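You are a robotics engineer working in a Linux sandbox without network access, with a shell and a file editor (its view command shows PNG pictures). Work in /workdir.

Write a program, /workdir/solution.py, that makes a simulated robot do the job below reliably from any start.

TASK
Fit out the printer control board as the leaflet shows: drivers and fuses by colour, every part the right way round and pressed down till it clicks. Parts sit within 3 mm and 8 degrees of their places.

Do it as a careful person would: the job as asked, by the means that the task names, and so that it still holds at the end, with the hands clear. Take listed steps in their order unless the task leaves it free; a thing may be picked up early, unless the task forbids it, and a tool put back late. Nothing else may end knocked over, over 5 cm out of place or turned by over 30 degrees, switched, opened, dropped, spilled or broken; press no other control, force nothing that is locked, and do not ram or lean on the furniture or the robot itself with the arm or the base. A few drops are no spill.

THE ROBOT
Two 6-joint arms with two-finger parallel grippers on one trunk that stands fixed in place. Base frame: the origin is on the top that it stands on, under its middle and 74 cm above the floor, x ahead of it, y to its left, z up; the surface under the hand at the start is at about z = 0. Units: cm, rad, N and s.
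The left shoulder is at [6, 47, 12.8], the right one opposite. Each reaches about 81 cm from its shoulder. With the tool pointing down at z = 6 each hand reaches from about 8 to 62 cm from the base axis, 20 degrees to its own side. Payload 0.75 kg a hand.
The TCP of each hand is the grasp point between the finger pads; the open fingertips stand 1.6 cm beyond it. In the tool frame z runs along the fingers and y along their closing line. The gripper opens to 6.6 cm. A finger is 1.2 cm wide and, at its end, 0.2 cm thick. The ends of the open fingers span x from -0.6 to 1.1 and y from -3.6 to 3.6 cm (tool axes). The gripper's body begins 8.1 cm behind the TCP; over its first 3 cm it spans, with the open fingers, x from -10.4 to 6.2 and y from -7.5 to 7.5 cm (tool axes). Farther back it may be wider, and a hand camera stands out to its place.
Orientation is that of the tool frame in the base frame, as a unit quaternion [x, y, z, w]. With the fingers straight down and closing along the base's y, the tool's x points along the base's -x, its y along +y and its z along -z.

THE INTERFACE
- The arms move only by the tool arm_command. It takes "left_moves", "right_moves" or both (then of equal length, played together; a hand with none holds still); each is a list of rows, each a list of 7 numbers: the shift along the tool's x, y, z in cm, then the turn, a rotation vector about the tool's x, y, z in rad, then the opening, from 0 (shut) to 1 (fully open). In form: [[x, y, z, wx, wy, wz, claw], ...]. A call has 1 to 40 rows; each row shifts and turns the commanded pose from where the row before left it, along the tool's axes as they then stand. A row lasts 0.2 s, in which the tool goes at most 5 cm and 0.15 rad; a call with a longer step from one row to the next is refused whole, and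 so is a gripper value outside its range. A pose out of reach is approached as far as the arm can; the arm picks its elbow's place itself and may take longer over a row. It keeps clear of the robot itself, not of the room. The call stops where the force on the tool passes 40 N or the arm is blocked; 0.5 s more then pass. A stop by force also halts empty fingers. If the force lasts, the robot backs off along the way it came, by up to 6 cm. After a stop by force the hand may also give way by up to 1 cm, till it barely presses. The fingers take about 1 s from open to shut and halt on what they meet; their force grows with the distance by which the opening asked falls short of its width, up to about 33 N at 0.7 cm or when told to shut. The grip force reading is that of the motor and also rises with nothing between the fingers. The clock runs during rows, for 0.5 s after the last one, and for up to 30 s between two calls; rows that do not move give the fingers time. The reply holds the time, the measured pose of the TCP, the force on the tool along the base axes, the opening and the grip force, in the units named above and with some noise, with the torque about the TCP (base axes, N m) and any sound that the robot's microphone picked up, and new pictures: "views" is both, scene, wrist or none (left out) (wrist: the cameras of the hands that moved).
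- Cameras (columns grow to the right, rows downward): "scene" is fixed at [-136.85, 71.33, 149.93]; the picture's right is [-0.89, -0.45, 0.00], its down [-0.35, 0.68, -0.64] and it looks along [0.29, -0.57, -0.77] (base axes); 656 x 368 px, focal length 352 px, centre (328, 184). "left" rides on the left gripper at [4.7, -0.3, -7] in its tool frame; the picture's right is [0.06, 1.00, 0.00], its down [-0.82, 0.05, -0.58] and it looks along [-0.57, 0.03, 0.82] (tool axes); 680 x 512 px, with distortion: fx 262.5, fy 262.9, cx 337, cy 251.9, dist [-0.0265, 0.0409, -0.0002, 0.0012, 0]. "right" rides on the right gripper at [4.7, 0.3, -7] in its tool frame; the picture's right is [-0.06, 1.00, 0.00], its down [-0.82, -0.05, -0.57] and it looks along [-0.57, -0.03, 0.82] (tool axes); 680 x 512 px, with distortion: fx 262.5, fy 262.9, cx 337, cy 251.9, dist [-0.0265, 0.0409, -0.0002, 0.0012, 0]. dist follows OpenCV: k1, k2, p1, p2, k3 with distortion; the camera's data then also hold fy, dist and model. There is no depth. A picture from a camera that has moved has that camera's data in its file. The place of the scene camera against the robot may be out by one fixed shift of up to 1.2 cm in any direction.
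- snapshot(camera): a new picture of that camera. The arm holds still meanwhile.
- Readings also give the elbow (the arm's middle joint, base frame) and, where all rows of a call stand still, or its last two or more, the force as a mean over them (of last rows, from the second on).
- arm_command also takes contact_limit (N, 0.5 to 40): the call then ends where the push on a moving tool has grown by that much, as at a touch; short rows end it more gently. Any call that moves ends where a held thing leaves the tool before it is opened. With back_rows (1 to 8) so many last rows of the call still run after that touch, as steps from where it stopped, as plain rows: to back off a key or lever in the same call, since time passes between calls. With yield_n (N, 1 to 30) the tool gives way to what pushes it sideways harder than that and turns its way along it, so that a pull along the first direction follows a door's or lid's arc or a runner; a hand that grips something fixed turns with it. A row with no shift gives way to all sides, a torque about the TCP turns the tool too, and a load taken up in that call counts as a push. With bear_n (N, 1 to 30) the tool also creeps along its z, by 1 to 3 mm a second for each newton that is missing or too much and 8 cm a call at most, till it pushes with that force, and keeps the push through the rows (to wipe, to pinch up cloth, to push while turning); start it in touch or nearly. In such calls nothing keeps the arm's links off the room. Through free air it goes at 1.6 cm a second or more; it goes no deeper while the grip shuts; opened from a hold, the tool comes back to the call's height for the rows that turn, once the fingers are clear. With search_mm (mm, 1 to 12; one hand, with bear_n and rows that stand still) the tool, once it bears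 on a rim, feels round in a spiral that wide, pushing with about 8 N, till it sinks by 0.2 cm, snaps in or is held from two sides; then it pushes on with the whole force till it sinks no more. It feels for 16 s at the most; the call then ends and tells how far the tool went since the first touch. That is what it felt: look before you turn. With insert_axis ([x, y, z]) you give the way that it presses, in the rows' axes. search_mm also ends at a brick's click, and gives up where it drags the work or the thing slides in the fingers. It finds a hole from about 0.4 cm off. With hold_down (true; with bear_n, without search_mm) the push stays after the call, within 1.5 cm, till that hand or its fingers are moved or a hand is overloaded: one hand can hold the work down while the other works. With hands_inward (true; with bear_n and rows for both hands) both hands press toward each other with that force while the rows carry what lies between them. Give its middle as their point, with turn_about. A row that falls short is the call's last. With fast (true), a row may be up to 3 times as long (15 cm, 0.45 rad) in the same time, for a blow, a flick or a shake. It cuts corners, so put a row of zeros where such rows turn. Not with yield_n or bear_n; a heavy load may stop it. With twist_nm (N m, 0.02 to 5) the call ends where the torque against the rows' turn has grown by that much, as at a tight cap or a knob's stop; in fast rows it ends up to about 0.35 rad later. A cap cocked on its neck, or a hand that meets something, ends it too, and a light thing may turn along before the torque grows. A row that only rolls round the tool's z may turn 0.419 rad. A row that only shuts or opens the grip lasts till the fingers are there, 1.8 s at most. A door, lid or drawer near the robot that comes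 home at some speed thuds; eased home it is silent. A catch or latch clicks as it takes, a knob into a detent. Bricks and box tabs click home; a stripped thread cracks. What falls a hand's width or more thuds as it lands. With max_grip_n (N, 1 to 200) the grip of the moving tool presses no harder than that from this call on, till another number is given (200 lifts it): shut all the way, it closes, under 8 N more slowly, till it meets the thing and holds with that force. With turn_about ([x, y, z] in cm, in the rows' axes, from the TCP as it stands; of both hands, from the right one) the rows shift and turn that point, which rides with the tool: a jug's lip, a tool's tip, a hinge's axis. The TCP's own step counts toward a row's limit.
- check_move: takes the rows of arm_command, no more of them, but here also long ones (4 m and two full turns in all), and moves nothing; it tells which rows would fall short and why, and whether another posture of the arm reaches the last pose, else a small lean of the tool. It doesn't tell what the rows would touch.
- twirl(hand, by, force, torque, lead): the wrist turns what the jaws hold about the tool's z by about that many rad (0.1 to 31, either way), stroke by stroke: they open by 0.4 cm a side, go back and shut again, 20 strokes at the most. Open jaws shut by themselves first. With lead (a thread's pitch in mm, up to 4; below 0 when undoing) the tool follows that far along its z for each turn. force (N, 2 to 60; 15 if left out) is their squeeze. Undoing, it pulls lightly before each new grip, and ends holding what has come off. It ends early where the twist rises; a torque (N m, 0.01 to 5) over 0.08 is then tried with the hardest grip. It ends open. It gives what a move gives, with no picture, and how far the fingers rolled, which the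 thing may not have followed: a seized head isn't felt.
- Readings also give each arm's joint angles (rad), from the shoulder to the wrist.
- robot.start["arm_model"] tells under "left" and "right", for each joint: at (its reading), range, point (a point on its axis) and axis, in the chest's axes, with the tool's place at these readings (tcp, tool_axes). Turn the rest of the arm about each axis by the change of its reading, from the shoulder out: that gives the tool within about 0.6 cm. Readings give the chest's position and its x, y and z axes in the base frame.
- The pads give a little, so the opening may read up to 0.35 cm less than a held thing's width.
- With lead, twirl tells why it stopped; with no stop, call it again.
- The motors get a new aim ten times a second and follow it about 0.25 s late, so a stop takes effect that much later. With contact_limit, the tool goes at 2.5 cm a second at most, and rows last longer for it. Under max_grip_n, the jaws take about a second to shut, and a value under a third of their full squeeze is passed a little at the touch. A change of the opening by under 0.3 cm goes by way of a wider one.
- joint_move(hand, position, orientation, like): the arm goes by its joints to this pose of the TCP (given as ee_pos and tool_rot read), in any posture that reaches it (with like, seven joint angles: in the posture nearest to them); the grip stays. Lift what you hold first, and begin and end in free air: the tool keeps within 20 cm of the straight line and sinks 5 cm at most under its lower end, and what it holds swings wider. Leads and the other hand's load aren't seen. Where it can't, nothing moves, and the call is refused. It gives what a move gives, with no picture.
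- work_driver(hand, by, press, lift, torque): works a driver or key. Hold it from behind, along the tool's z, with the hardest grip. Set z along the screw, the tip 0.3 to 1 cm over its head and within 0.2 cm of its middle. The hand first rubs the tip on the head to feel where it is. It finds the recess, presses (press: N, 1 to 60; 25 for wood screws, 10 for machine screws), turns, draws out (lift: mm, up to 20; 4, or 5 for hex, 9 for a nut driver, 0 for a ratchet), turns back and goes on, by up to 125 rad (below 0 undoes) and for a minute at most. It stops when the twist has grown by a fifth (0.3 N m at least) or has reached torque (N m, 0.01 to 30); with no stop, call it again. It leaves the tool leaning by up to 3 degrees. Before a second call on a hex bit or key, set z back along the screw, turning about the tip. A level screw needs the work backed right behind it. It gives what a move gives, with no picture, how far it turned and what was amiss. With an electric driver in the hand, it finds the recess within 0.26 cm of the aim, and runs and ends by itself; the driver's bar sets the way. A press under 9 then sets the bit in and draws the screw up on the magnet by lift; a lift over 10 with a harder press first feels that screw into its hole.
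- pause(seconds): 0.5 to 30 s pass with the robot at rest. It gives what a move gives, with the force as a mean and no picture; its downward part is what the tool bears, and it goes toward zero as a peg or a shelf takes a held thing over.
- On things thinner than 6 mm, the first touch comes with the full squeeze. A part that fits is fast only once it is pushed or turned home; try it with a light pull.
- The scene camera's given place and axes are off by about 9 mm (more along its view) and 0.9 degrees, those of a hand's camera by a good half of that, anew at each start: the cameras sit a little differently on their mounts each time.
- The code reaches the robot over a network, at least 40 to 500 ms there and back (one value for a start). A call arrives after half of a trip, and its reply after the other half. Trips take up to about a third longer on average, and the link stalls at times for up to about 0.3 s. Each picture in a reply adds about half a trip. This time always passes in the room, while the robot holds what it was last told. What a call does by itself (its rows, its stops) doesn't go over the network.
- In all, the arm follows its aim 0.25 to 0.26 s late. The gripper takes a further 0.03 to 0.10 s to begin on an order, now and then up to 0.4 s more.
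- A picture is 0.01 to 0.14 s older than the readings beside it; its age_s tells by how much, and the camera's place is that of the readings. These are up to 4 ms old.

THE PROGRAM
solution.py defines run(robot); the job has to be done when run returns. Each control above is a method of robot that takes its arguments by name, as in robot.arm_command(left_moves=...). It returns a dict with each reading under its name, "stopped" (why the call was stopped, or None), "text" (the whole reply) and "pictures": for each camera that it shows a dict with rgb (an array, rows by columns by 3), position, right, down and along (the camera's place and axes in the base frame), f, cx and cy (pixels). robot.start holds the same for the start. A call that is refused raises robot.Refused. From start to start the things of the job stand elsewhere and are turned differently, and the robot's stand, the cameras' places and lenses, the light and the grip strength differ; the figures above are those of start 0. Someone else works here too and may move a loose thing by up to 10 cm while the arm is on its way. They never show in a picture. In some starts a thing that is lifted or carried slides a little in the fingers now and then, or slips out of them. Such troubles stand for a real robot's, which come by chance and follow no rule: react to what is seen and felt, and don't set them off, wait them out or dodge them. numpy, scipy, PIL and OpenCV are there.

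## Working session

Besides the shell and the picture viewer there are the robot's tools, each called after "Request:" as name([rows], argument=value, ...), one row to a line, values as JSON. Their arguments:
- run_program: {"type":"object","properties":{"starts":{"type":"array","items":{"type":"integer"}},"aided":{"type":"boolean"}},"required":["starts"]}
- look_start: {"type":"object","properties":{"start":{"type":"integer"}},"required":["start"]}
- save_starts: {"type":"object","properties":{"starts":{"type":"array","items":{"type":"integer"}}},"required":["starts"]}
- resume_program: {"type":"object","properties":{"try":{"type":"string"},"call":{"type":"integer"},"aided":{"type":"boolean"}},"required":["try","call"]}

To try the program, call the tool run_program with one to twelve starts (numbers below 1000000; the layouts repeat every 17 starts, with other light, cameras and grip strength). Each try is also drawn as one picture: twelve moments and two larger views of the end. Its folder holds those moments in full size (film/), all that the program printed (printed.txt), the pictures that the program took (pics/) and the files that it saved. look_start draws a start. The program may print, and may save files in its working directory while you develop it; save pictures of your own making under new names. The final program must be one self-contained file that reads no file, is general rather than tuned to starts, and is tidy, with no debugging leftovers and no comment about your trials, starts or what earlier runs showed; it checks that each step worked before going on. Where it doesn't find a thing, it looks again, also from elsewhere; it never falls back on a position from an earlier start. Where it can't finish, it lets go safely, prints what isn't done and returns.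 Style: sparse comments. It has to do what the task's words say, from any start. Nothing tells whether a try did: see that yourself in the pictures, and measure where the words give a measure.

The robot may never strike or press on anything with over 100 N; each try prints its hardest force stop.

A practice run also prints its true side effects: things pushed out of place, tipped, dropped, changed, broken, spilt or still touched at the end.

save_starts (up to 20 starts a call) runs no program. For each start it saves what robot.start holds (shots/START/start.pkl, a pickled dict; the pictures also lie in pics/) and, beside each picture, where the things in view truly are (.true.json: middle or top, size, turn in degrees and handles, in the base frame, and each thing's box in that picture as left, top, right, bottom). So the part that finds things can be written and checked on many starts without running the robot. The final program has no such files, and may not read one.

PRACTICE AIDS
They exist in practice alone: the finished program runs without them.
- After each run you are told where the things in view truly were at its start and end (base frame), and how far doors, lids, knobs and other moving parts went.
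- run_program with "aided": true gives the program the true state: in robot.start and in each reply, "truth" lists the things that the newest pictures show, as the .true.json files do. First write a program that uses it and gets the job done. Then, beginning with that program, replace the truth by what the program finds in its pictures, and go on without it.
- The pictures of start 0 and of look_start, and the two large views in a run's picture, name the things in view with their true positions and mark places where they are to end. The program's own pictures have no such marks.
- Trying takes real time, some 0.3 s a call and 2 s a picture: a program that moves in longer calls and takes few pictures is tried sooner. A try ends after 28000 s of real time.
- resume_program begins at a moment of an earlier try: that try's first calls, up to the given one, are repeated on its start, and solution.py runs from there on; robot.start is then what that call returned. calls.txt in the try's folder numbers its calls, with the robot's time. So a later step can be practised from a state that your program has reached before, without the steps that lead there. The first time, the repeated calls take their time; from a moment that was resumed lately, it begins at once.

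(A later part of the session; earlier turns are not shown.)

View /workdir/tmp/g0.png

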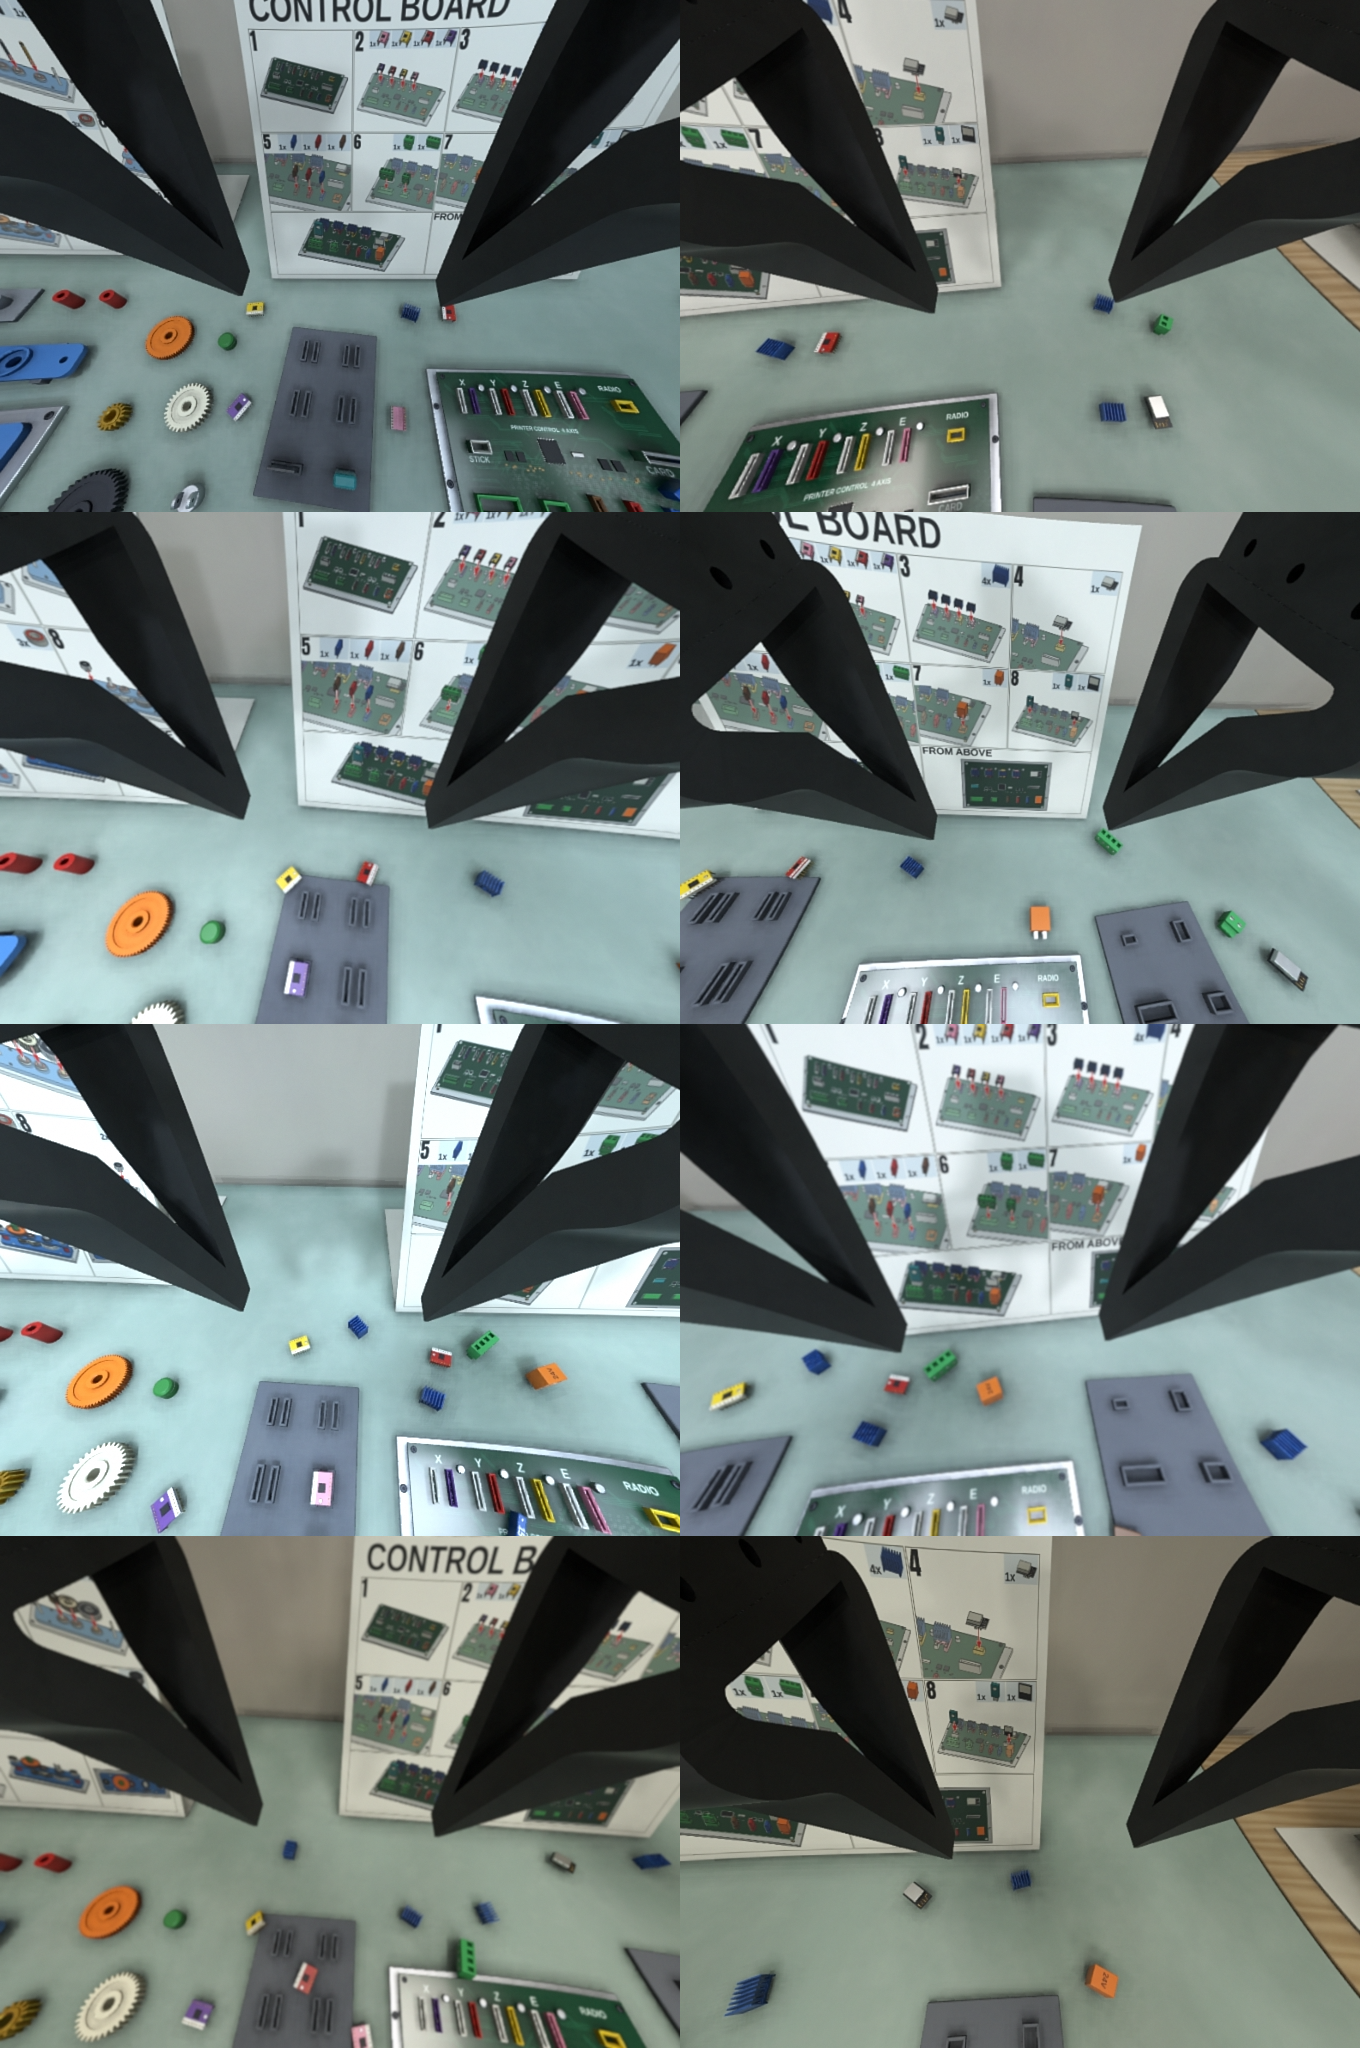

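```bash
cd /workdir && mkdir -p dev && cat > dev/base0.py <<'EOF'
import numpy as np, cv2, pickle, time, os
from scipy.spatial.transform import Rotation as Rot
np.set_printoptions(precision=3, suppress=True, linewidth=160)
DOWN = np.diag([-1., 1., -1.])
def rz(a): return Rot.from_rotvec([0,0,a]).as_matrix()
def ry(a): return Rot.from_rotvec([0,a,0]).as_matrix()
def rx(a): return Rot.from_rotvec([a,0,0]).as_matrix()
def ori(yaw=0, pitch=0):
    return rz(np.radians(yaw)) @ ry(np.radians(pitch)) @ DOWN
LOG=[]
class Arm:
    def __init__(s, robot, side):
        s.robot, s.side = robot, side
        s.take(robot.start)
        s.cp, s.cR = s.p.copy(), s.R.copy()
        s.claw = min(1,s.width/6.6)
    def take(s, r):
        s.r = r
        s.p = np.array(r[s.side+'_ee_pos']); s.R = Rot.from_quat(r[s.side+'_tool_rot']).as_matrix()
        s.q = np.array(r[s.side+'_joint angles']); s.width = r[s.side+'_width']; s.f=np.array(r[s.side+'_force'])
    def rows(s, p, R, claw=None, step=4., still=0):
        if claw is not None: s.claw = claw
        w = Rot.from_matrix(s.cR.T @ R).as_rotvec()
        n = int(max(1, np.ceil(np.linalg.norm(p-s.cp)/step), np.ceil(np.linalg.norm(w)/0.14)))
        out=[]; Rc=s.cR.copy()
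        for i in range(n):
            out.append([*(Rc.T@(p-s.cp)/n), *(w/n), s.claw]); Rc = Rc@Rot.from_rotvec(w/n).as_matrix()
        s.cp, s.cR = np.array(p,float), R.copy()
        return [[float(v) for v in r] for r in out]+[[0,0,0,0,0,0,s.claw]]*still
    def go(s, p, R=None, claw=None, step=4., still=0, **kw):
        p=np.array(p,float); R = s.cR if R is None else R
        t=time.time()
        r = s.robot.arm_command(**{s.side+'_moves': s.rows(p,R,claw,step,still)}, **kw)
        s.take(r)
        print(s.side,'go',p,'err',s.p-p,np.degrees(Rot.from_matrix(s.R@R.T).as_rotvec()),'F',s.f,'w',s.width,'t',r['time_s'],r['stopped'],'real %.1f'%(time.time()-t))
        return r
    def snap(s, tag=''):
        t=time.time()
        r = s.robot.snapshot(camera=s.side)
        r['tag']=tag; r['side']=s.side
        LOG.append(r)
        print('snap',len(LOG)-1,tag,'real %.1f'%(time.time()-t))
        return r
def dump():
    pickle.dump(LOG, open('log.pkl','wb'))
EOF
cat dev/base0.py > solution.py; cat >> solution.py <<'EOF'
def run(robot):
    print(os.getcwd())
    L,R = Arm(robot,'left'),Arm(robot,'right')
    L.go(L.p); L.go(L.cp); L.go(L.cp)
    R.go([28,-35,22],ori(0,0))
    L.go([22,-6,16],ori(0,15)); r=L.snap('board'); print(r['text']); print(r.keys()); print(r.get('truth'))
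    L.go([22,-6,10],ori(0,0)); L.snap('board')
    L.go([28,-6,10],ori(0,0)); L.snap('board')
    L.go([36,-6,20],ori(0,-40)); L.snap('leaf')
    L.go([42,4,22],ori(0,-55)); L.snap('leaf')
    L.go([42,-12,22],ori(0,-55)); L.snap('leaf')
    L.go([42,-10,12],ori(0,-50)); L.snap('leaf')
    L.go([42,6,12],ori(0,-50)); L.snap('leaf')
    print(L.r['text'])
    dump()
EOF
```

```text
(no output)
```

Request:
run_program(starts=[0], aided=true)

```text
start 0: the program ran to its end; ended at 16 s after 20 calls; force stops 0; side effects: none; picture: runs/003_start0/film.png
truly, at the start (base frame, cm): purple motor driver middle [31.4, 22.4, 0.6], turned 54.0 degrees; red motor driver middle [42.1, -1.6, 0.6], turned -96.0 degrees; yellow motor driver middle [42.4, 23.0, 0.6], turned 6.0 degrees; pink motor driver middle [30.6, 6.0, 0.6], turned -95.0 degrees; blue fuse middle [27.0, -15.3, 1.7], turned -154.0 degrees; narrow terminal plug middle [40.2, -37.9, 1.2], turned -37.0 degrees; radio module middle [32.3, -34.1, 0.8], turned -179.0 degrees; memory card middle [26.6, 16.8, 2.2], turned -96.0 degrees; memory stick middle [26.0, 11.4, 2.9], turned -96.0 degrees; heat sink middle [42.0, 3.3, 0.8], turned 69.0 degrees; heat sink middle [32.6, -29.9, 0.8], turned 82.0 degrees; heat sink middle [43.7, -32.3, 0.8], turned 65.0 degrees; driver holder middle [31.9, 13.6, 0.9], turned -96.0 degrees; fuse holder middle [19.2, -26.3, 0.7], turned -97.0 degrees; retaining cap middle [38.2, 25.5, 0.8], turned -90.0 degrees; drive yoke middle [24.7, 24.8, 1.2], turned -90.0 degrees
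truly, at the end (base frame, cm): red motor driver middle [42.1, -1.6, 0.6], turned -96.0 degrees; blue fuse middle [27.0, -15.3, 1.7], turned -154.0 degrees; narrow terminal plug middle [40.2, -37.9, 1.2], turned -37.0 degrees; radio module middle [32.3, -34.1, 0.8], turned -179.0 degrees; heat sink middle [42.0, 3.3, 0.8], turned 69.0 degrees; heat sink middle [32.6, -29.9, 0.8], turned 82.0 degrees; heat sink middle [43.7, -32.3, 0.8], turned 65.0 degrees; driver holder middle [31.9, 13.6, 0.9], turned -96.0 degrees; leaflet middle [56.8, 0.8, 13.3], turned -90.0 degrees; idler gear middle [31.4, 27.5, 0.8], turned -90.0 degrees; spur gear middle [38.7, 32.5, 0.6], turned -90.0 degrees; fuse holder middle [19.2, -26.3, 0.7], turned -97.0 degrees; large gear middle [24.2, 33.0, 0.8], turned -90.0 degrees; bearing bridge middle [36.0, 50.3, 1.6], turned -90.0 degrees; new tyre middle [26.4, -70.5, 2.2], turned -90.0 degrees; leaflet middle [60.6, 51.0, 13.3], turned -90.0 degrees
, {'name': 'radio module', 'centre': [32.3, -34.1, 0.8], 'size': [2.6, 1.6, 1.5], 'yaw': -179.0, 'tilt': 0, 'foot_top_z': [0.0, 1.5]}, {'name': 'memory card', 'centre': [26.6, 16.8, 2.2], 'size': [2.4, 0.2, 3.2], 'yaw': -96.0, 'tilt': 0, 'foot_top_z': [0.6, 3.8]}, {'name': 'memory stick', 'centre': [26.0, 11.4, 2.9], 'size': [1.8, 0.8, 4.5], 'yaw': -96.0, 'tilt': 0, 'foot_top_z': [0.6, 5.1]}, {'name': 'heat sink', 'centre': [42.0, 3.3, 0.8], 'size': [1.9, 1.4, 1.6], 'yaw': 69.0, 'tilt': 0, 'foot_top_z': [0.0, 1.6]}, {'name': 'heat sink', 'centre': [8.5, 5.9, 0.8], 'size': [1.9, 1.4, 1.6], 'yaw': -97.0, 'tilt': 0, 'foot_top_z': [0.0, 1.6]}, {'name': 'heat sink', 'centre': [32.6, -29.9, 0.8], 'size': [1.9, 1.4, 1.6], 'yaw': 82.0, 'tilt': 0, 'foot_top_z': [0.0, 1.6]}]
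left go [22. -6. 10.] err [ 1.08  1.51 -0.44] [ 1.26  -0.688 -0.344] F [  8.6 -26.8   0.2] w 6.62 t 6.9 None real 0.5
snap 1 board real 0.9
left go [28. -6. 10.] err [1.28 1.85 0.93] [ 0.229 -1.604  0.344] F [-9.8 22.9 -4.3] w 6.62 t 8.1 None real 0.5
snap 2 board real 0.8
left go [36. -6. 20.] err [ 0.76  1.52 -0.48] [ 1.371 -0.495  0.255] F [  9.3 -26.7   4.7] w 6.62 t 9.8 None real 0.8
snap 3 leaf real 1.0
left go [42.  4. 22.] err [0.87 1.51 0.25] [ 0.813 -0.538  0.423] F [  7.3 -16.9   1.7] w 6.62 t 11.2 None real 0.6
snap 4 leaf real 1.0
left go [ 42. -12.  22.] err [0.81 6.17 1.34] [ 0.411 -1.462 -0.045] F [-3.4  9.7 -1.4] w 6.62 t 12.8 None real 0.8
snap 5 leaf real 0.8
left go [ 42. -10.  12.] err [ 1.07  6.18 -0.28] [ 1.488 -0.927  0.062] F [ 10.1 -26.3  -1.7] w 6.62 t 14.2 None real 0.6
snap 6 leaf real 0.7
left go [42.  6. 12.] err [1.21 6.19 0.47] [ 0.367 -0.671  0.298] F [  7.7 -12.4  -3.1] w 6.62 t 15.8 None real 0.7
snap 7 leaf real 0.8
time_s: 15.8
left_ee_pos: [43.21, 12.19, 12.47]
left_tool_rot: [-0.001, 0.904, 0.004, 0.428]
left_force: [7.7, -12.4, -3.1]
left_ft_torque: [0.11, 0.13, 0.25]
left_width: 6.62
left_gripper_force: 0.1
left_joint angles: [1.014, 0.311, 0.0, 1.759, -1.068, 0.855, 1.672]
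left_elbow: [13.79, 34.45, 39.5]
right_ee_pos: [27.88, -34.87, 21.88]
right_tool_rot: [0.001, 1.0, 0.002, -0.001]
right_force: [5.3, 3.7, 0.2]
right_ft_torque: [0.03, -0.21, -0.05]
right_width: 6.6
right_gripper_force: 0.1
right_joint angles: [0.503, -0.36, 0.0, 1.967, 0.005, 1.534, 0.504]
right_elbow: [1.56, -49.65, 43.02]
left joints allow a turn about the tool's z of: [4.712, -1.396]
chest position: [-0.02, 0.0, 12.8]
chest axes: [[1.0, 0.0, 0.0], [0.0, 1.0, 0.0], [0.0, 0.0, 1.0]]
```

```bash
cd /workdir && ls -R runs/003_start0 | head -50; cut -c1-400 runs/003_start0/printed.txt; cat runs/003_start0/calls.txt | cut -c1-300
```

```text
runs/003_start0:
calls.txt
film
film.png
log.pkl
pics
printed.txt
solution.py

runs/003_start0/film:
00_0s.png
01_0s.png
02_6s.png
03_6s.png
04_6s.png
05_6s.png
06_11s.png
07_11s.png
08_11s.png
09_11s.png
10_16s.png
11_16s.png

runs/003_start0/pics:
000_left.json
000_left.png
000_right.json
000_right.png
000_scene.json
000_scene.png
007_left.json
007_left.png
009_left.json
009_left.png
011_left.json
011_left.png
013_left.json
013_left.png
016_left.json
016_left.png
018_left.json
018_left.png
020_left.json
020_left.png
022_left.json
022_left.png
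/workdir/runs/003_start0
left go [33.13 11.99 25.44] err [-0.04  0.01  0.01] [0.115 0.114 0.   ] F [-8.4  9.5 -7.2] w 6.62 t 0.8 None real 0.5
left go [33.13 11.99 25.44] err [-0.03  0.01  0.02] [0.115 0.114 0.   ] F [-7.4  9.  -6.3] w 6.62 t 1.6 None real 0.4
left go [33.13 11.99 25.44] err [-0.03  0.01  0.03] [0.115 0.114 0.   ] F [-6.8  9.3 -6.7] w 6.62 t 2.4 None real 0.4
right go [ 28. -35.  22.] err [ 0.07  0.25 -0.01] [ 0.344 -0.229 -0.115] F [6.2 4.1 2.8] w 6.6 t 3.8 None real 0.8
left go [22. -6. 16.] err [1.1  1.64 0.83] [ 0.069 -1.674 -0.356] F [-4.3  7.3 -0.2] w 6.62 t 5.7 None real 1.0
snap 0 board real 1.2
taken
dict_keys(['stopped', 'text', 'taken', 'truth', 'pictures', 'tag', 'side'])
[{'name': 'purple motor driver', 'centre': [31.4, 22.4, 0.6], 'size': [1.6, 2.0, 1.1], 'yaw': 54.0, 'tilt': 0, 'foot_top_z': [0.0, 1.1]}, {'name': 'red motor driver', 'centre': [42.1, -1.6, 0.6], 'size': [1.6, 2.0, 1.1], 'yaw': -96.0, 'tilt': 0, 'foot_top_z': [0.0, 1.1]}, {'name': 'yellow motor driver', 'centre': [42.4, 23.0, 0.6], 'size': [1.6, 2.0, 1.1], 'yaw': 6.0, 'tilt': 0, 'foot_top_z': [0.0
left go [22. -6. 10.] err [ 1.08  1.51 -0.44] [ 1.26  -0.688 -0.344] F [  8.6 -26.8   0.2] w 6.62 t 6.9 None real 0.5
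snap 1 board real 0.9
left go [28. -6. 10.] err [1.28 1.85 0.93] [ 0.229 -1.604  0.344] F [-9.8 22.9 -4.3] w 6.62 t 8.1 None real 0.5
snap 2 board real 0.8
left go [36. -6. 20.] err [ 0.76  1.52 -0.48] [ 1.371 -0.495  0.255] F [  9.3 -26.7   4.7] w 6.62 t 9.8 None real 0.8
snap 3 leaf real 1.0
left go [42.  4. 22.] err [0.87 1.51 0.25] [ 0.813 -0.538  0.423] F [  7.3 -16.9   1.7] w 6.62 t 11.2 None real 0.6
snap 4 leaf real 1.0
left go [ 42. -12.  22.] err [0.81 6.17 1.34] [ 0.411 -1.462 -0.045] F [-3.4  9.7 -1.4] w 6.62 t 12.8 None real 0.8
snap 5 leaf real 0.8
left go [ 42. -10.  12.] err [ 1.07  6.18 -0.28] [ 1.488 -0.927  0.062] F [ 10.1 -26.3  -1.7] w 6.62 t 14.2 None real 0.6
snap 6 leaf real 0.7
left go [42.  6. 12.] err [1.21 6.19 0.47] [ 0.367 -0.671  0.298] F [  7.7 -12.4  -3.1] w 6.62 t 15.8 None real 0.7
snap 7 leaf real 0.8
time_s: 15.8
left_ee_pos: [43.21, 12.19, 12.47]
left_tool_rot: [-0.001, 0.904, 0.004, 0.428]
left_force: [7.7, -12.4, -3.1]
left_ft_torque: [0.11, 0.13, 0.25]
left_width: 6.62
left_gripper_force: 0.1
left_joint angles: [1.014, 0.311, 0.0, 1.759, -1.068, 0.855, 1.672]
left_elbow: [13.79, 34.45, 39.5]
right_ee_pos: [27.88, -34.87, 21.88]
right_tool_rot: [0.001, 1.0, 0.002, -0.001]
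right_force: [5.3, 3.7, 0.2]
right_ft_torque: [0.03, -0.21, -0.05]
right_width: 6.6
right_gripper_force: 0.1
right_joint angles: [0.503, -0.36, 0.0, 1.967, 0.005, 1.534, 0.504]
right_elbow: [1.56, -49.65, 43.02]
left joints allow a turn about the tool's z of: [4.712, -1.396]
chest position: [-0.02, 0.0, 12.8]
chest axes: [[1.0, 0.0, 0.0], [0.0, 1.0, 0.0], [0.0, 0.0, 1.0]]
1 0.8 s arm_command
2 1.6 s arm_command
3 2.4 s arm_command
4 3.8 s arm_command
5 5.7 s arm_command
6 5.8 s snapshot
7 6.9 s arm_command
8 7.0 s snapshot
9 8.1 s arm_command
10 8.2 s snapshot
11 9.8 s arm_command
12 9.9 s snapshot
13 11.2 s arm_command
14 11.3 s snapshot
15 12.8 s arm_command
16 12.9 s snapshot
17 14.2 s arm_command
18 14.3 s snapshot
19 15.8 s arm_command
20 15.9 s snapshot
```

View /workdir/runs/003_start0/film.png

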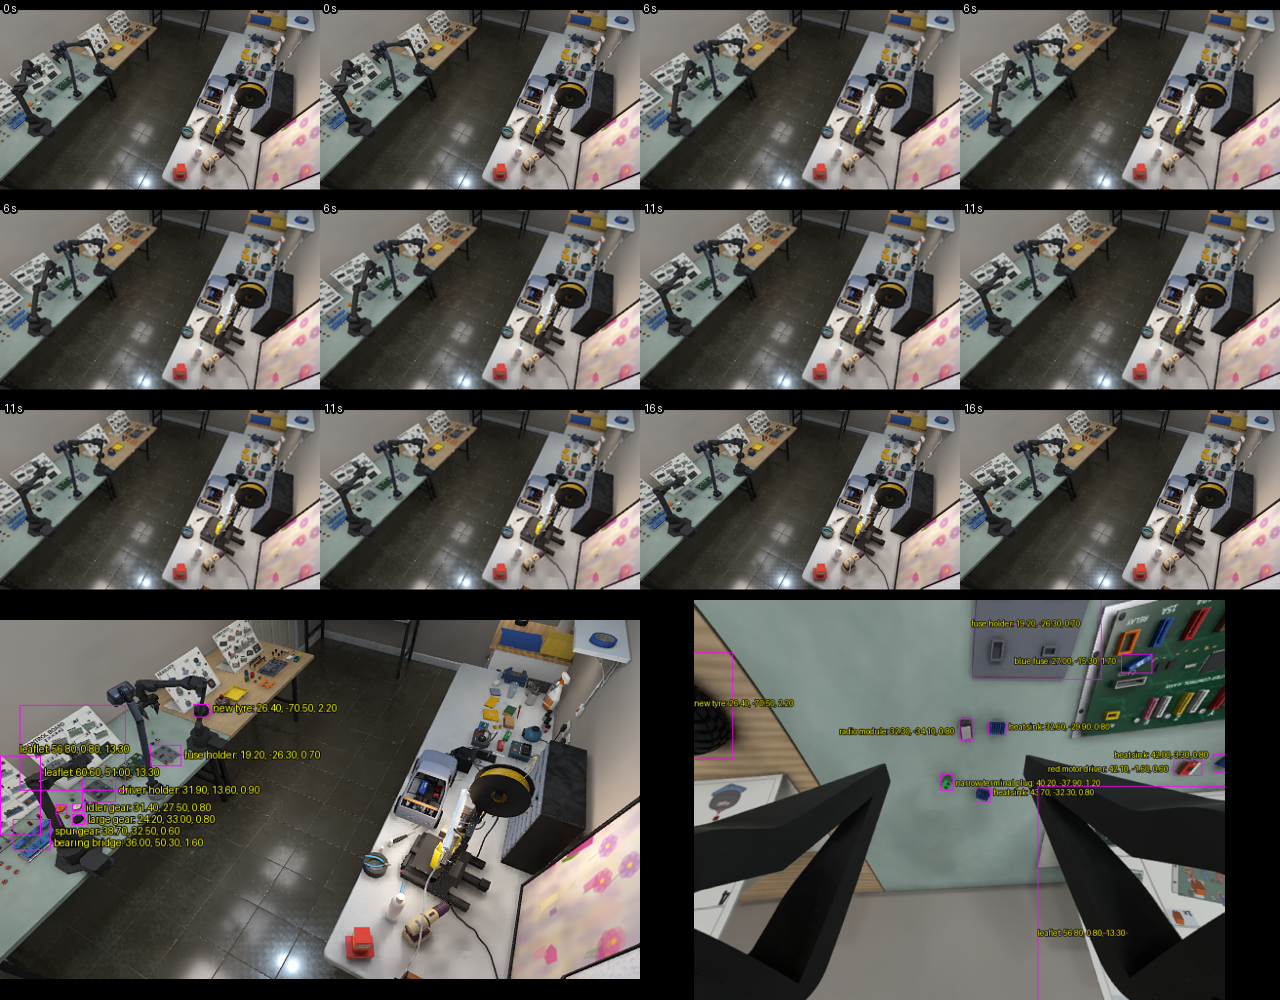

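```bash
cd /workdir && cat > dev/mont.py <<'EOF'
import sys
from PIL import Image
def mont(files,out,cols=2,scale=1.0,rot=True):
    ims=[Image.open(f).convert('RGB') if isinstance(f,str) else Image.fromarray(f) for f in files]
    if rot: ims=[i.rotate(180) for i in ims]
    ims=[i.resize((int(i.width*scale),int(i.height*scale)),Image.LANCZOS) for i in ims]
    w=max(i.width for i in ims);h=max(i.height for i in ims)
    W=Image.new('RGB',(w*cols,h*((len(ims)+cols-1)//cols)))
    for k,i in enumerate(ims): W.paste(i,((k%cols)*w,(k//cols)*h))
    W.save(out)
if __name__=='__main__':
    mont(sys.argv[4:],sys.argv[1],int(sys.argv[2]),float(sys.argv[3]))
EOF
python3 dev/mont.py tmp/a.png 2 1.3 runs/003_start0/pics/{007,009,016,018}_left.png
```

```text
(no output)
```

View /workdir/tmp/a.png

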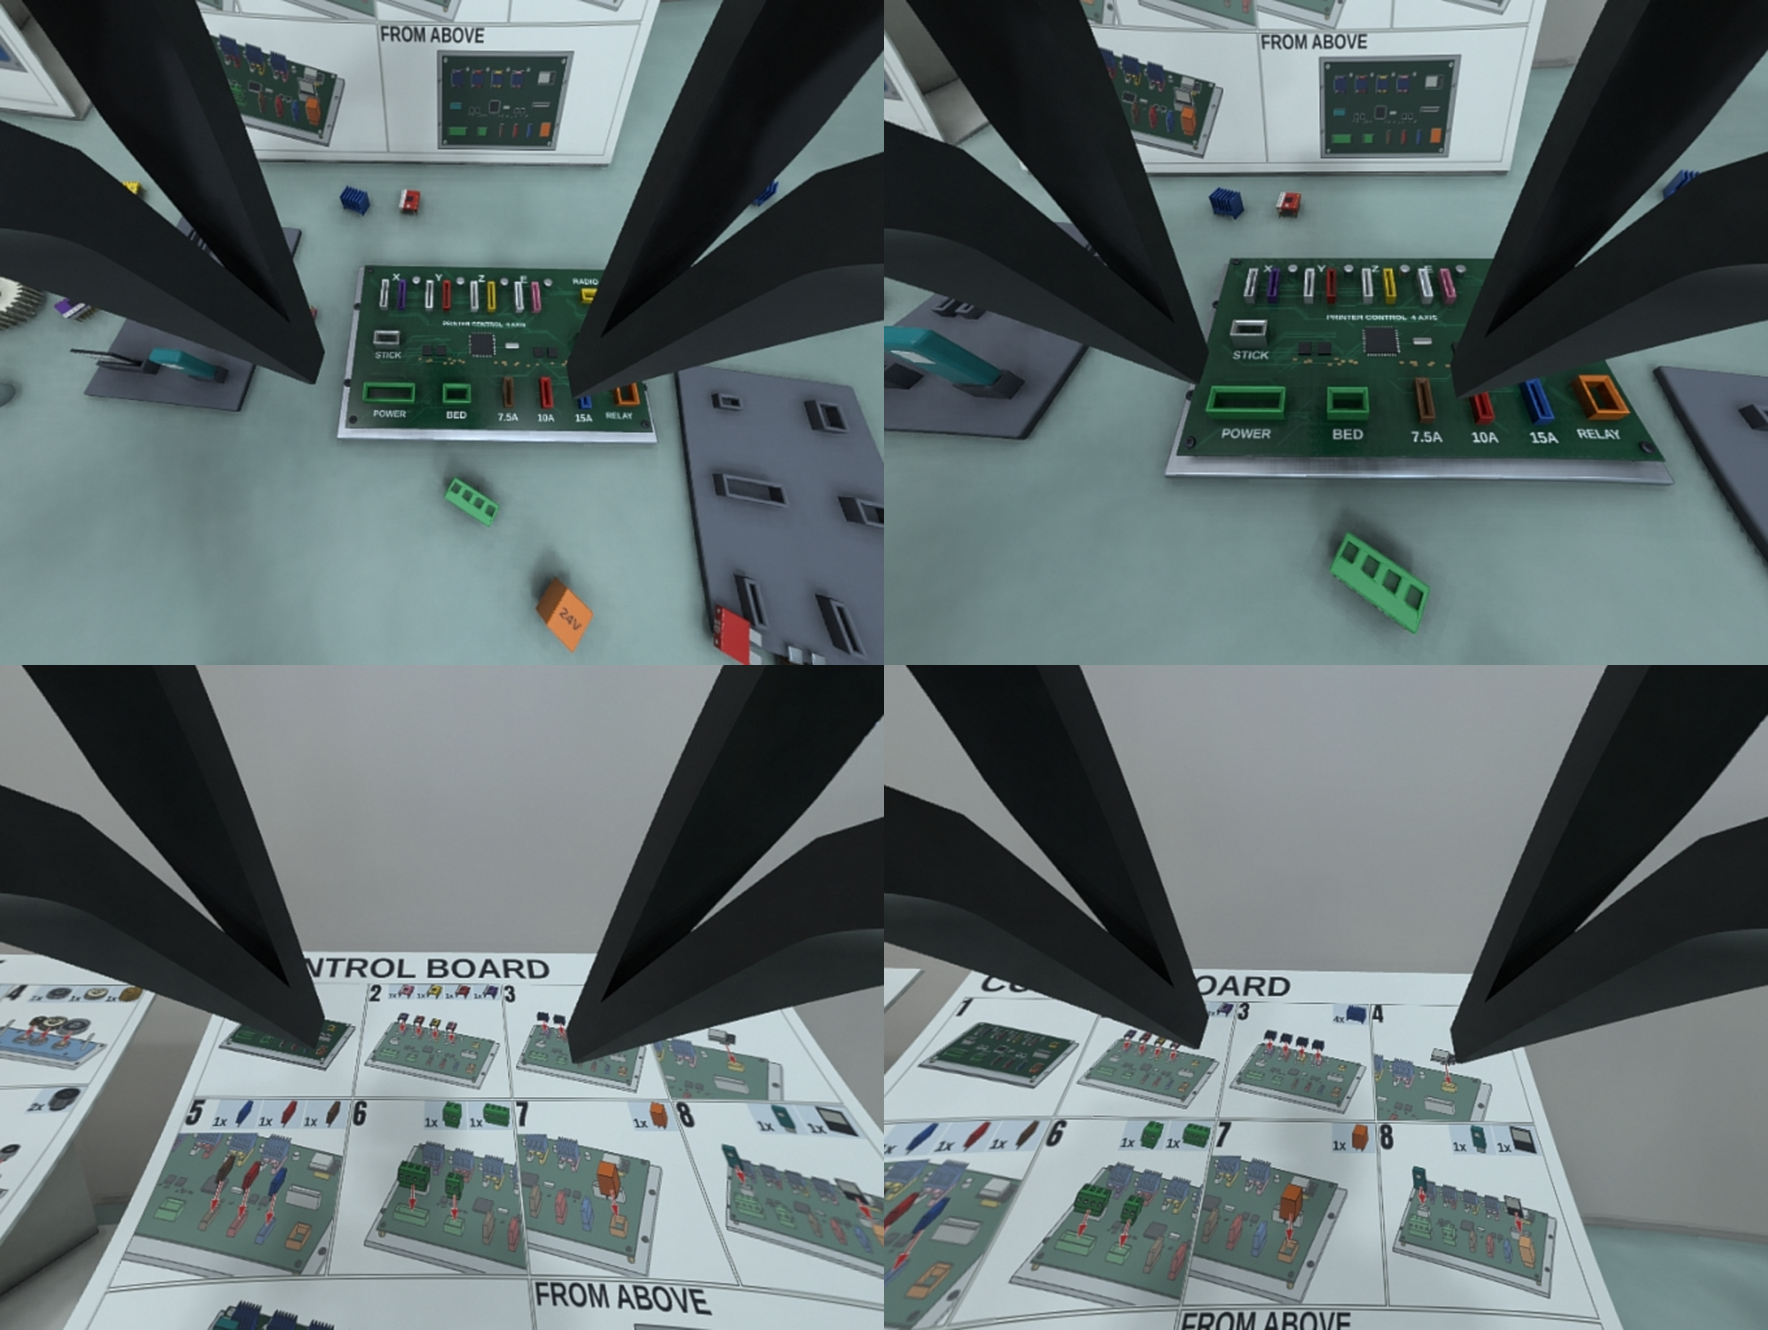

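```bash
cd /workdir && df -h . /tmp | cat; lscpu | egrep "Model name|Flags" | cut -c1-900; cat > dev/base0.py <<'EOF'
import numpy as np, cv2, pickle, time, os
from scipy.spatial.transform import Rotation as Rot
np.set_printoptions(precision=3, suppress=True, linewidth=160)
DOWN = np.diag([-1., 1., -1.])
def rz(a): return Rot.from_rotvec([0,0,a]).as_matrix()
def ry(a): return Rot.from_rotvec([0,a,0]).as_matrix()
def rx(a): return Rot.from_rotvec([a,0,0]).as_matrix()
def ori(yaw=0, pitch=0, roll=0):
    return rz(np.radians(yaw)) @ ry(np.radians(pitch)) @ rx(np.radians(roll)) @ DOWN
L1,A1,L2,L3=np.hypot(5.955,30),np.arctan2(5.955,30),30.0,19.98
def fk(side,q):
    m = -1 if side=='left' else 1
    q1,q2,q4,q5,q6,q7=q
    B=rz(m*q1); sh=np.array([6,-47*m,12.8])
    el=sh+B@np.array([L1*np.sin(q2+A1),0,L1*np.cos(q2+A1)])
    F=B@ry(q2+q4); wr=el+F[:,2]*L2
    R=F@rz(m*q5)@ry(q6)@rz(m*q7)
    return wr+R[:,2]*L3,R
def ik(side,p,R):
    m = -1 if side=='left' else 1
    w=np.array(p)-R[:,2]*L3-np.array([6,-47*m,12.8])
    a=np.arctan2(w[1],w[0]); r=np.hypot(w[0],w[1]); d=np.linalg.norm(w)
    c=(d*d-L1*L1-L2*L2)/(2*L1*L2)
    if abs(c)>1: return None
    e=np.arccos(c)
    q2=np.arctan2(r,w[2])-np.arctan2(L2*np.sin(e),L1+L2*np.cos(e))-A1; q4=e+A1
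    M=(rz(a)@ry(q2+q4)).T@R
    q6=np.arccos(np.clip(M[2,2],-1,1)); q5=np.arctan2(M[1,2],M[0,2]); q7=np.arctan2(M[2,1],-M[2,0])
    return np.array([m*a,q2,q4,m*q5,q6,m*q7])
LOG=[]
class Arm:
    def __init__(s, robot, side):
        s.robot, s.side = robot, side
        s.take(robot.start)
        s.cp, s.cR = s.p.copy(), s.R.copy()
        s.claw = min(1,s.width/6.6)
    def take(s, r):
        s.r = r
        s.p = np.array(r[s.side+'_ee_pos']); s.R = Rot.from_quat(r[s.side+'_tool_rot']).as_matrix()
        s.q = np.array(r[s.side+'_joint angles'])[[0,1,3,4,5,6]]; s.width = r[s.side+'_width']; s.f=np.array(r[s.side+'_force'])
    def rows(s, p, R, claw=None, step=4., still=0):
        if claw is not None: s.claw = claw
        w = Rot.from_matrix(s.cR.T @ R).as_rotvec()
        n = int(max(1, np.ceil(np.linalg.norm(p-s.cp)/step), np.ceil(np.linalg.norm(w)/0.14)))
        out=[]; Rc=s.cR.copy()
        for i in range(n):
            out.append([*(Rc.T@(p-s.cp)/n), *(w/n), s.claw]); Rc = Rc@Rot.from_rotvec(w/n).as_matrix()
        s.cp, s.cR = np.array(p,float), R.copy()
        return [[float(v) for v in r] for r in out]+[[0,0,0,0,0,0,s.claw]]*still
    def go(s, p, R=None, claw=None, step=4., still=0, tag=None, quiet=False, **kw):
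        p=np.array(p,float); R = s.cR if R is None else R
        q=ik(s.side,p,R)
        if q is None or q[2]<0.3 or q[4]>2.17 or abs(q[5])>3 or q[1]>1.2:
            print('unreachable',tag,p,q); return None
        if tag is not None: kw['views']='wrist'
        t=time.time()
        r = s.robot.arm_command(**{s.side+'_moves': s.rows(p,R,claw,step,still)}, **kw)
        s.take(r)
        e=dict(r); e.update(tag=tag,side=s.side,cp=s.cp.copy(),cR=s.cR.copy(),claw=s.claw,kw=kw)
        e['pictures']={k:dict(v,rgb=cv2.imencode('.jpg',v['rgb'][...,::-1],[1,97,cv2.IMWRITE_JPEG_SAMPLING_FACTOR,cv2.IMWRITE_JPEG_SAMPLING_FACTOR_444])[1]) for k,v in r.get('pictures',{}).items()}
        LOG.append(e)
        if not quiet: print(len(LOG)-1,tag,s.side,p,'err',s.p-p,np.degrees(Rot.from_matrix(s.R@R.T).as_rotvec()),'F',s.f,'w',s.width,'t',r['time_s'],r['stopped'],'real %.1f'%(time.time()-t))
        return r
def dump():
    pickle.dump(LOG, open('log.pkl','wb'))
EOF
cat > dev/tools.py <<'EOF'
import sys,pickle,glob,cv2,numpy as np
sys.path.insert(0,'/workdir/dev')
from mont import mont
def load(run):
    f=run if run.endswith('.pkl') else sorted(glob.glob(f'/workdir/runs/{run}*/log.pkl'))[-1]
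    return pickle.load(open(f,'rb'))
def img(e,side=None):
    p=e['pictures'][side or e['side']]['rgb']
    return p if p.ndim==3 else cv2.imdecode(p,1)[...,::-1].copy()
EOF
python3 - <<'EOF'
import sys; sys.path.insert(0,'/workdir/dev')
from base0 import *
for s in (0,1,2):
  st=pickle.load(open(f'/workdir/shots/{s}/start.pkl','rb'))
  for side in ('left','right'):
    m=st['arm_model'][side]; q=np.array(m['at'])[[0,1,3,4,5,6]]
    p,R=fk(side,q); print(p-m['tcp']-[0,0,12.8], np.abs(R.T-m['tool_axes']).max(), ik(side,p,R)-q)
EOF
cat dev/base0.py > solution.py; cat >> solution.py <<'EOF'
def run(robot):
    L,R = Arm(robot,'left'),Arm(robot,'right')
    a=np.radians(26.8); up=np.array([np.sin(a),0,np.cos(a)]); n=np.array([np.cos(a),0,-np.sin(a)])
    def at(y,s,d): return np.array([47.15,0.8+y,0])+up*s-n*d
    R.go([28,-35,22],ori(0,0))
    L.go([36,10,22],ori(0,-55))
    for y,s,pit in [(15,16.5,-60),(5,16.5,-60),(5,25,-60),(9,8.5,-35)]:
        L.go(at(y,s,3.8),ori(0,pit),tag='leaf')
    L.go([30,25,22],ori(0,0))
    R.go([36,-15,22],ori(0,-55))
    for y,s,pit in [(-5,25,-60),(-15,25,-60),(-15,16.5,-60),(-5,16.5,-60),(-10,8.5,-35)]:
        R.go(at(y,s,3.8),ori(0,pit),tag='leaf')
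    R.go([30,-25,22],ori(0,0))
    def around(A,c,name,yaws):
        for yaw in yaws:
            Rr=ori(yaw,-15)
            A.go([c[0],c[1],9],Rr,quiet=True)
            A.go([c[0],c[1],c[2]+2.2],Rr,tag=name)
        A.go([c[0],c[1],12],Rr,quiet=True)
    around(L,[42.4,23,.6],'yellow',[-100,-20,70])
    around(L,[42.0,3.3,.8],'sink',[-100,-20])
    around(L,[30.6,6,1.5],'pink',[-90,-10])
    around(L,[26.3,14,4.5],'stick',[-170,-90,-10])
    L.go([30,25,22],ori(0,0))
    around(R,[32.3,-34.1,.8],'radio',[-30,40,90,170])
    around(R,[40.2,-37.9,1.2],'plug',[170,90,40,-90])
    around(R,[27,-15.3,2.5],'fuse',[-20,60,170])
    dump()
EOF
```

```text
Filesystem      Size  Used Avail Use% Mounted on
/dev/vda        252G  1.5G   80G   2% /
/dev/vda        252G  1.5G   80G   2% /
[-0.013 -0.005  0.001] 0.0008371390099582571 [ 0. -0.  0. -0.  0. -0.]
[-0.011  0.004 -0.004] 0.000929655573654758 [ 0.  0.  0. -0.  0.  0.]
[-0.002 -0.002 -0.   ] 0.0007805750785447579 [ 0.  0. -0. -0.  0.  0.]
[-0.005  0.003 -0.004] 0.0008777564817637985 [ 0. -0.  0. -0. -0.  0.]
[-0.002  0.001 -0.005] 0.000789323674658728 [0. 0. 0. 0. 0. 0.]
[-0.003  0.001 -0.016] 0.0008927842091409986 [ 0.  0. -0.  0.  0.  0.]bash: lscpu: command not found
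```

Request:
run_program(starts=[0], aided=true)

```text
start 0: the program ran to its end; ended at 112 s after 64 calls; force stops 0; side effects: none; picture: runs/004_start0/film.png
truly, at the start (base frame, cm): purple motor driver middle [31.4, 22.4, 0.6], turned 54.0 degrees; red motor driver middle [42.1, -1.6, 0.6], turned -96.0 degrees; yellow motor driver middle [42.4, 23.0, 0.6], turned 6.0 degrees; pink motor driver middle [30.6, 6.0, 0.6], turned -95.0 degrees; blue fuse middle [27.0, -15.3, 1.7], turned -154.0 degrees; narrow terminal plug middle [40.2, -37.9, 1.2], turned -37.0 degrees; radio module middle [32.3, -34.1, 0.8], turned -179.0 degrees; memory card middle [26.6, 16.8, 2.2], turned -96.0 degrees; memory stick middle [26.0, 11.4, 2.9], turned -96.0 degrees; heat sink middle [42.0, 3.3, 0.8], turned 69.0 degrees; heat sink middle [32.6, -29.9, 0.8], turned 82.0 degrees; heat sink middle [43.7, -32.3, 0.8], turned 65.0 degrees; driver holder middle [31.9, 13.6, 0.9], turned -96.0 degrees; fuse holder middle [19.2, -26.3, 0.7], turned -97.0 degrees; retaining cap middle [38.2, 25.5, 0.8], turned -90.0 degrees; drive yoke middle [24.7, 24.8, 1.2], turned -90.0 degrees
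truly, at the end (base frame, cm): purple motor driver middle [31.4, 22.4, 0.6], turned 54.0 degrees; red motor driver middle [42.1, -1.6, 0.6], turned -96.0 degrees; pink motor driver middle [21.2, 7.4, 0.6], turned -95.0 degrees; red fuse middle [12.4, -20.6, 0.9], turned -24.0 degrees; blue fuse middle [27.0, -15.3, 1.7], turned -154.0 degrees; wide terminal plug middle [18.4, -6.6, 1.2], turned -120.0 degrees; relay middle [13.2, -11.4, 1.5], turned -131.0 degrees; memory card middle [26.6, 16.8, 2.2], turned -96.0 degrees; memory stick middle [26.0, 11.4, 2.9], turned -96.0 degrees; heat sink middle [42.0, 3.3, 0.8], turned 69.0 degrees; fuse holder middle [19.2, -26.3, 0.7], turned -97.0 degrees; idler gear middle [31.4, 27.5, 0.8], turned -90.0 degrees; drive yoke middle [24.7, 24.8, 1.2], turned -90.0 degrees; large gear middle [24.2, 33.0, 0.8], turned -90.0 degrees; driver holder middle [31.9, 13.6, 0.9], turned -96.0 degrees; spur gear middle [38.7, 32.5, 0.6], turned -90.0 degrees
62 t 30.2 None real 1.1
19 yellow left [42.4 23.   2.8] err [-0.04 -0.32  0.69] [-0.751 -0.124  0.086] F [ 2.5 -2.   5.1] w 6.62 t 34.4 None real 1.3
22 sink left [42.   3.3  3. ] err [ 0.18 -0.08  0.82] [-0.19  -0.258  0.463] F [ 2.5 -2.8  4.3] w 6.62 t 41.8 None real 1.3
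24 sink left [42.   3.3  3. ] err [ 0.04 -0.26  0.69] [-0.639  0.054  0.157] F [ 1.7 -2.   4.8] w 6.62 t 45.5 None real 1.0
27 pink left [30.6  6.   3.7] err [ 0.16 -0.3   0.71] [-0.286 -0.59   0.487] F [ 0.9 -1.1  5. ] w 6.62 t 50.1 None real 1.5
29 pink left [30.6  6.   3.7] err [ 0.1  -0.22  0.75] [-0.743 -0.398  0.414] F [ 1.2 -2.7  4.3] w 6.62 t 53.8 None real 1.3
32 stick left [26.3 14.   6.7] err [ 0.1  -0.31  0.76] [-0.326 -0.721  0.239] F [ 2.4 -1.6  3.9] w 6.62 t 60.5 None real 1.4
34 stick left [26.3 14.   6.7] err [ 0.2  -0.16  0.62] [-0.366 -0.51   0.476] F [ 1.5 -1.3  5.2] w 6.62 t 63.9 None real 1.0
36 stick left [26.3 14.   6.7] err [ 0.06 -0.23  0.56] [-0.324 -0.207  0.003] F [ 0.4 -1.5  5. ] w 6.62 t 67.4 None real 1.2
38 None left [30. 25. 22.] err [-0.31  0.01 -0.6 ] [0.458 0.573 0.   ] F [ 1.4 -2.  -5.9] w 6.62 t 70.0 None real 0.8
40 radio right [ 32.3 -34.1   3. ] err [0.17 0.29 0.36] [ 0.661 -0.648 -0.169] F [1.2 0.  4.8] w 6.6 t 72.6 None real 1.3
42 radio right [ 32.3 -34.1   3. ] err [-0.02  0.18  0.53] [ 0.555 -0.318 -0.212] F [2.4 1.  5.1] w 6.6 t 76.1 None real 1.0
44 radio right [ 32.3 -34.1   3. ] err [0.08 0.05 0.47] [ 0.366 -0.252  0.049] F [1.4 0.9 6. ] w 6.6 t 79.2 None real 1.3
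46 radio right [ 32.3 -34.1   3. ] err [0.16 0.15 0.46] [ 0.351 -0.267 -0.346] F [ 2.  -1.4  6.3] w 6.58 t 82.8 None real 1.3
49 plug right [ 40.2 -37.9   3.4] err [0.17 0.03 0.42] [ 0.326 -0.379 -0.461] F [1.7 0.3 4.3] w 6.59 t 86.3 None real 1.2
51 plug right [ 40.2 -37.9   3.4] err [0.03 0.1  0.4 ] [ 0.195 -0.241 -0.032] F [ 1.3 -0.3  5.4] w 6.59 t 90.0 None real 1.2
53 plug right [ 40.2 -37.9   3.4] err [0.06 0.05 0.54] [ 0.622 -0.415 -0.431] F [ 1.9 -0.6  5.9] w 6.59 t 93.0 None real 1.1
55 plug right [ 40.2 -37.9   3.4] err [-0.05  0.23  0.48] [ 0.539 -0.011 -0.08 ] F [1.7 1.  4.5] w 6.59 t 98.1 None real 1.4
58 fuse right [ 27.  -15.3   4.7] err [0.21 0.11 0.39] [ 0.213 -0.211 -0.408] F [0.9 0.1 5.1] w 6.59 t 102.7 None real 1.0
60 fuse right [ 27.  -15.3   4.7] err [0.07 0.07 0.54] [ 0.107 -0.451 -0.139] F [0.1 1.3 4.4] w 6.59 t 106.4 None real 1.1
62 fuse right [ 27.  -15.3   4.7] err [0.35 0.05 0.56] [-0.028 -0.69  -0.307] F [1.6 1.9 4.2] w 6.59 t 110.8 None real 1.2
```

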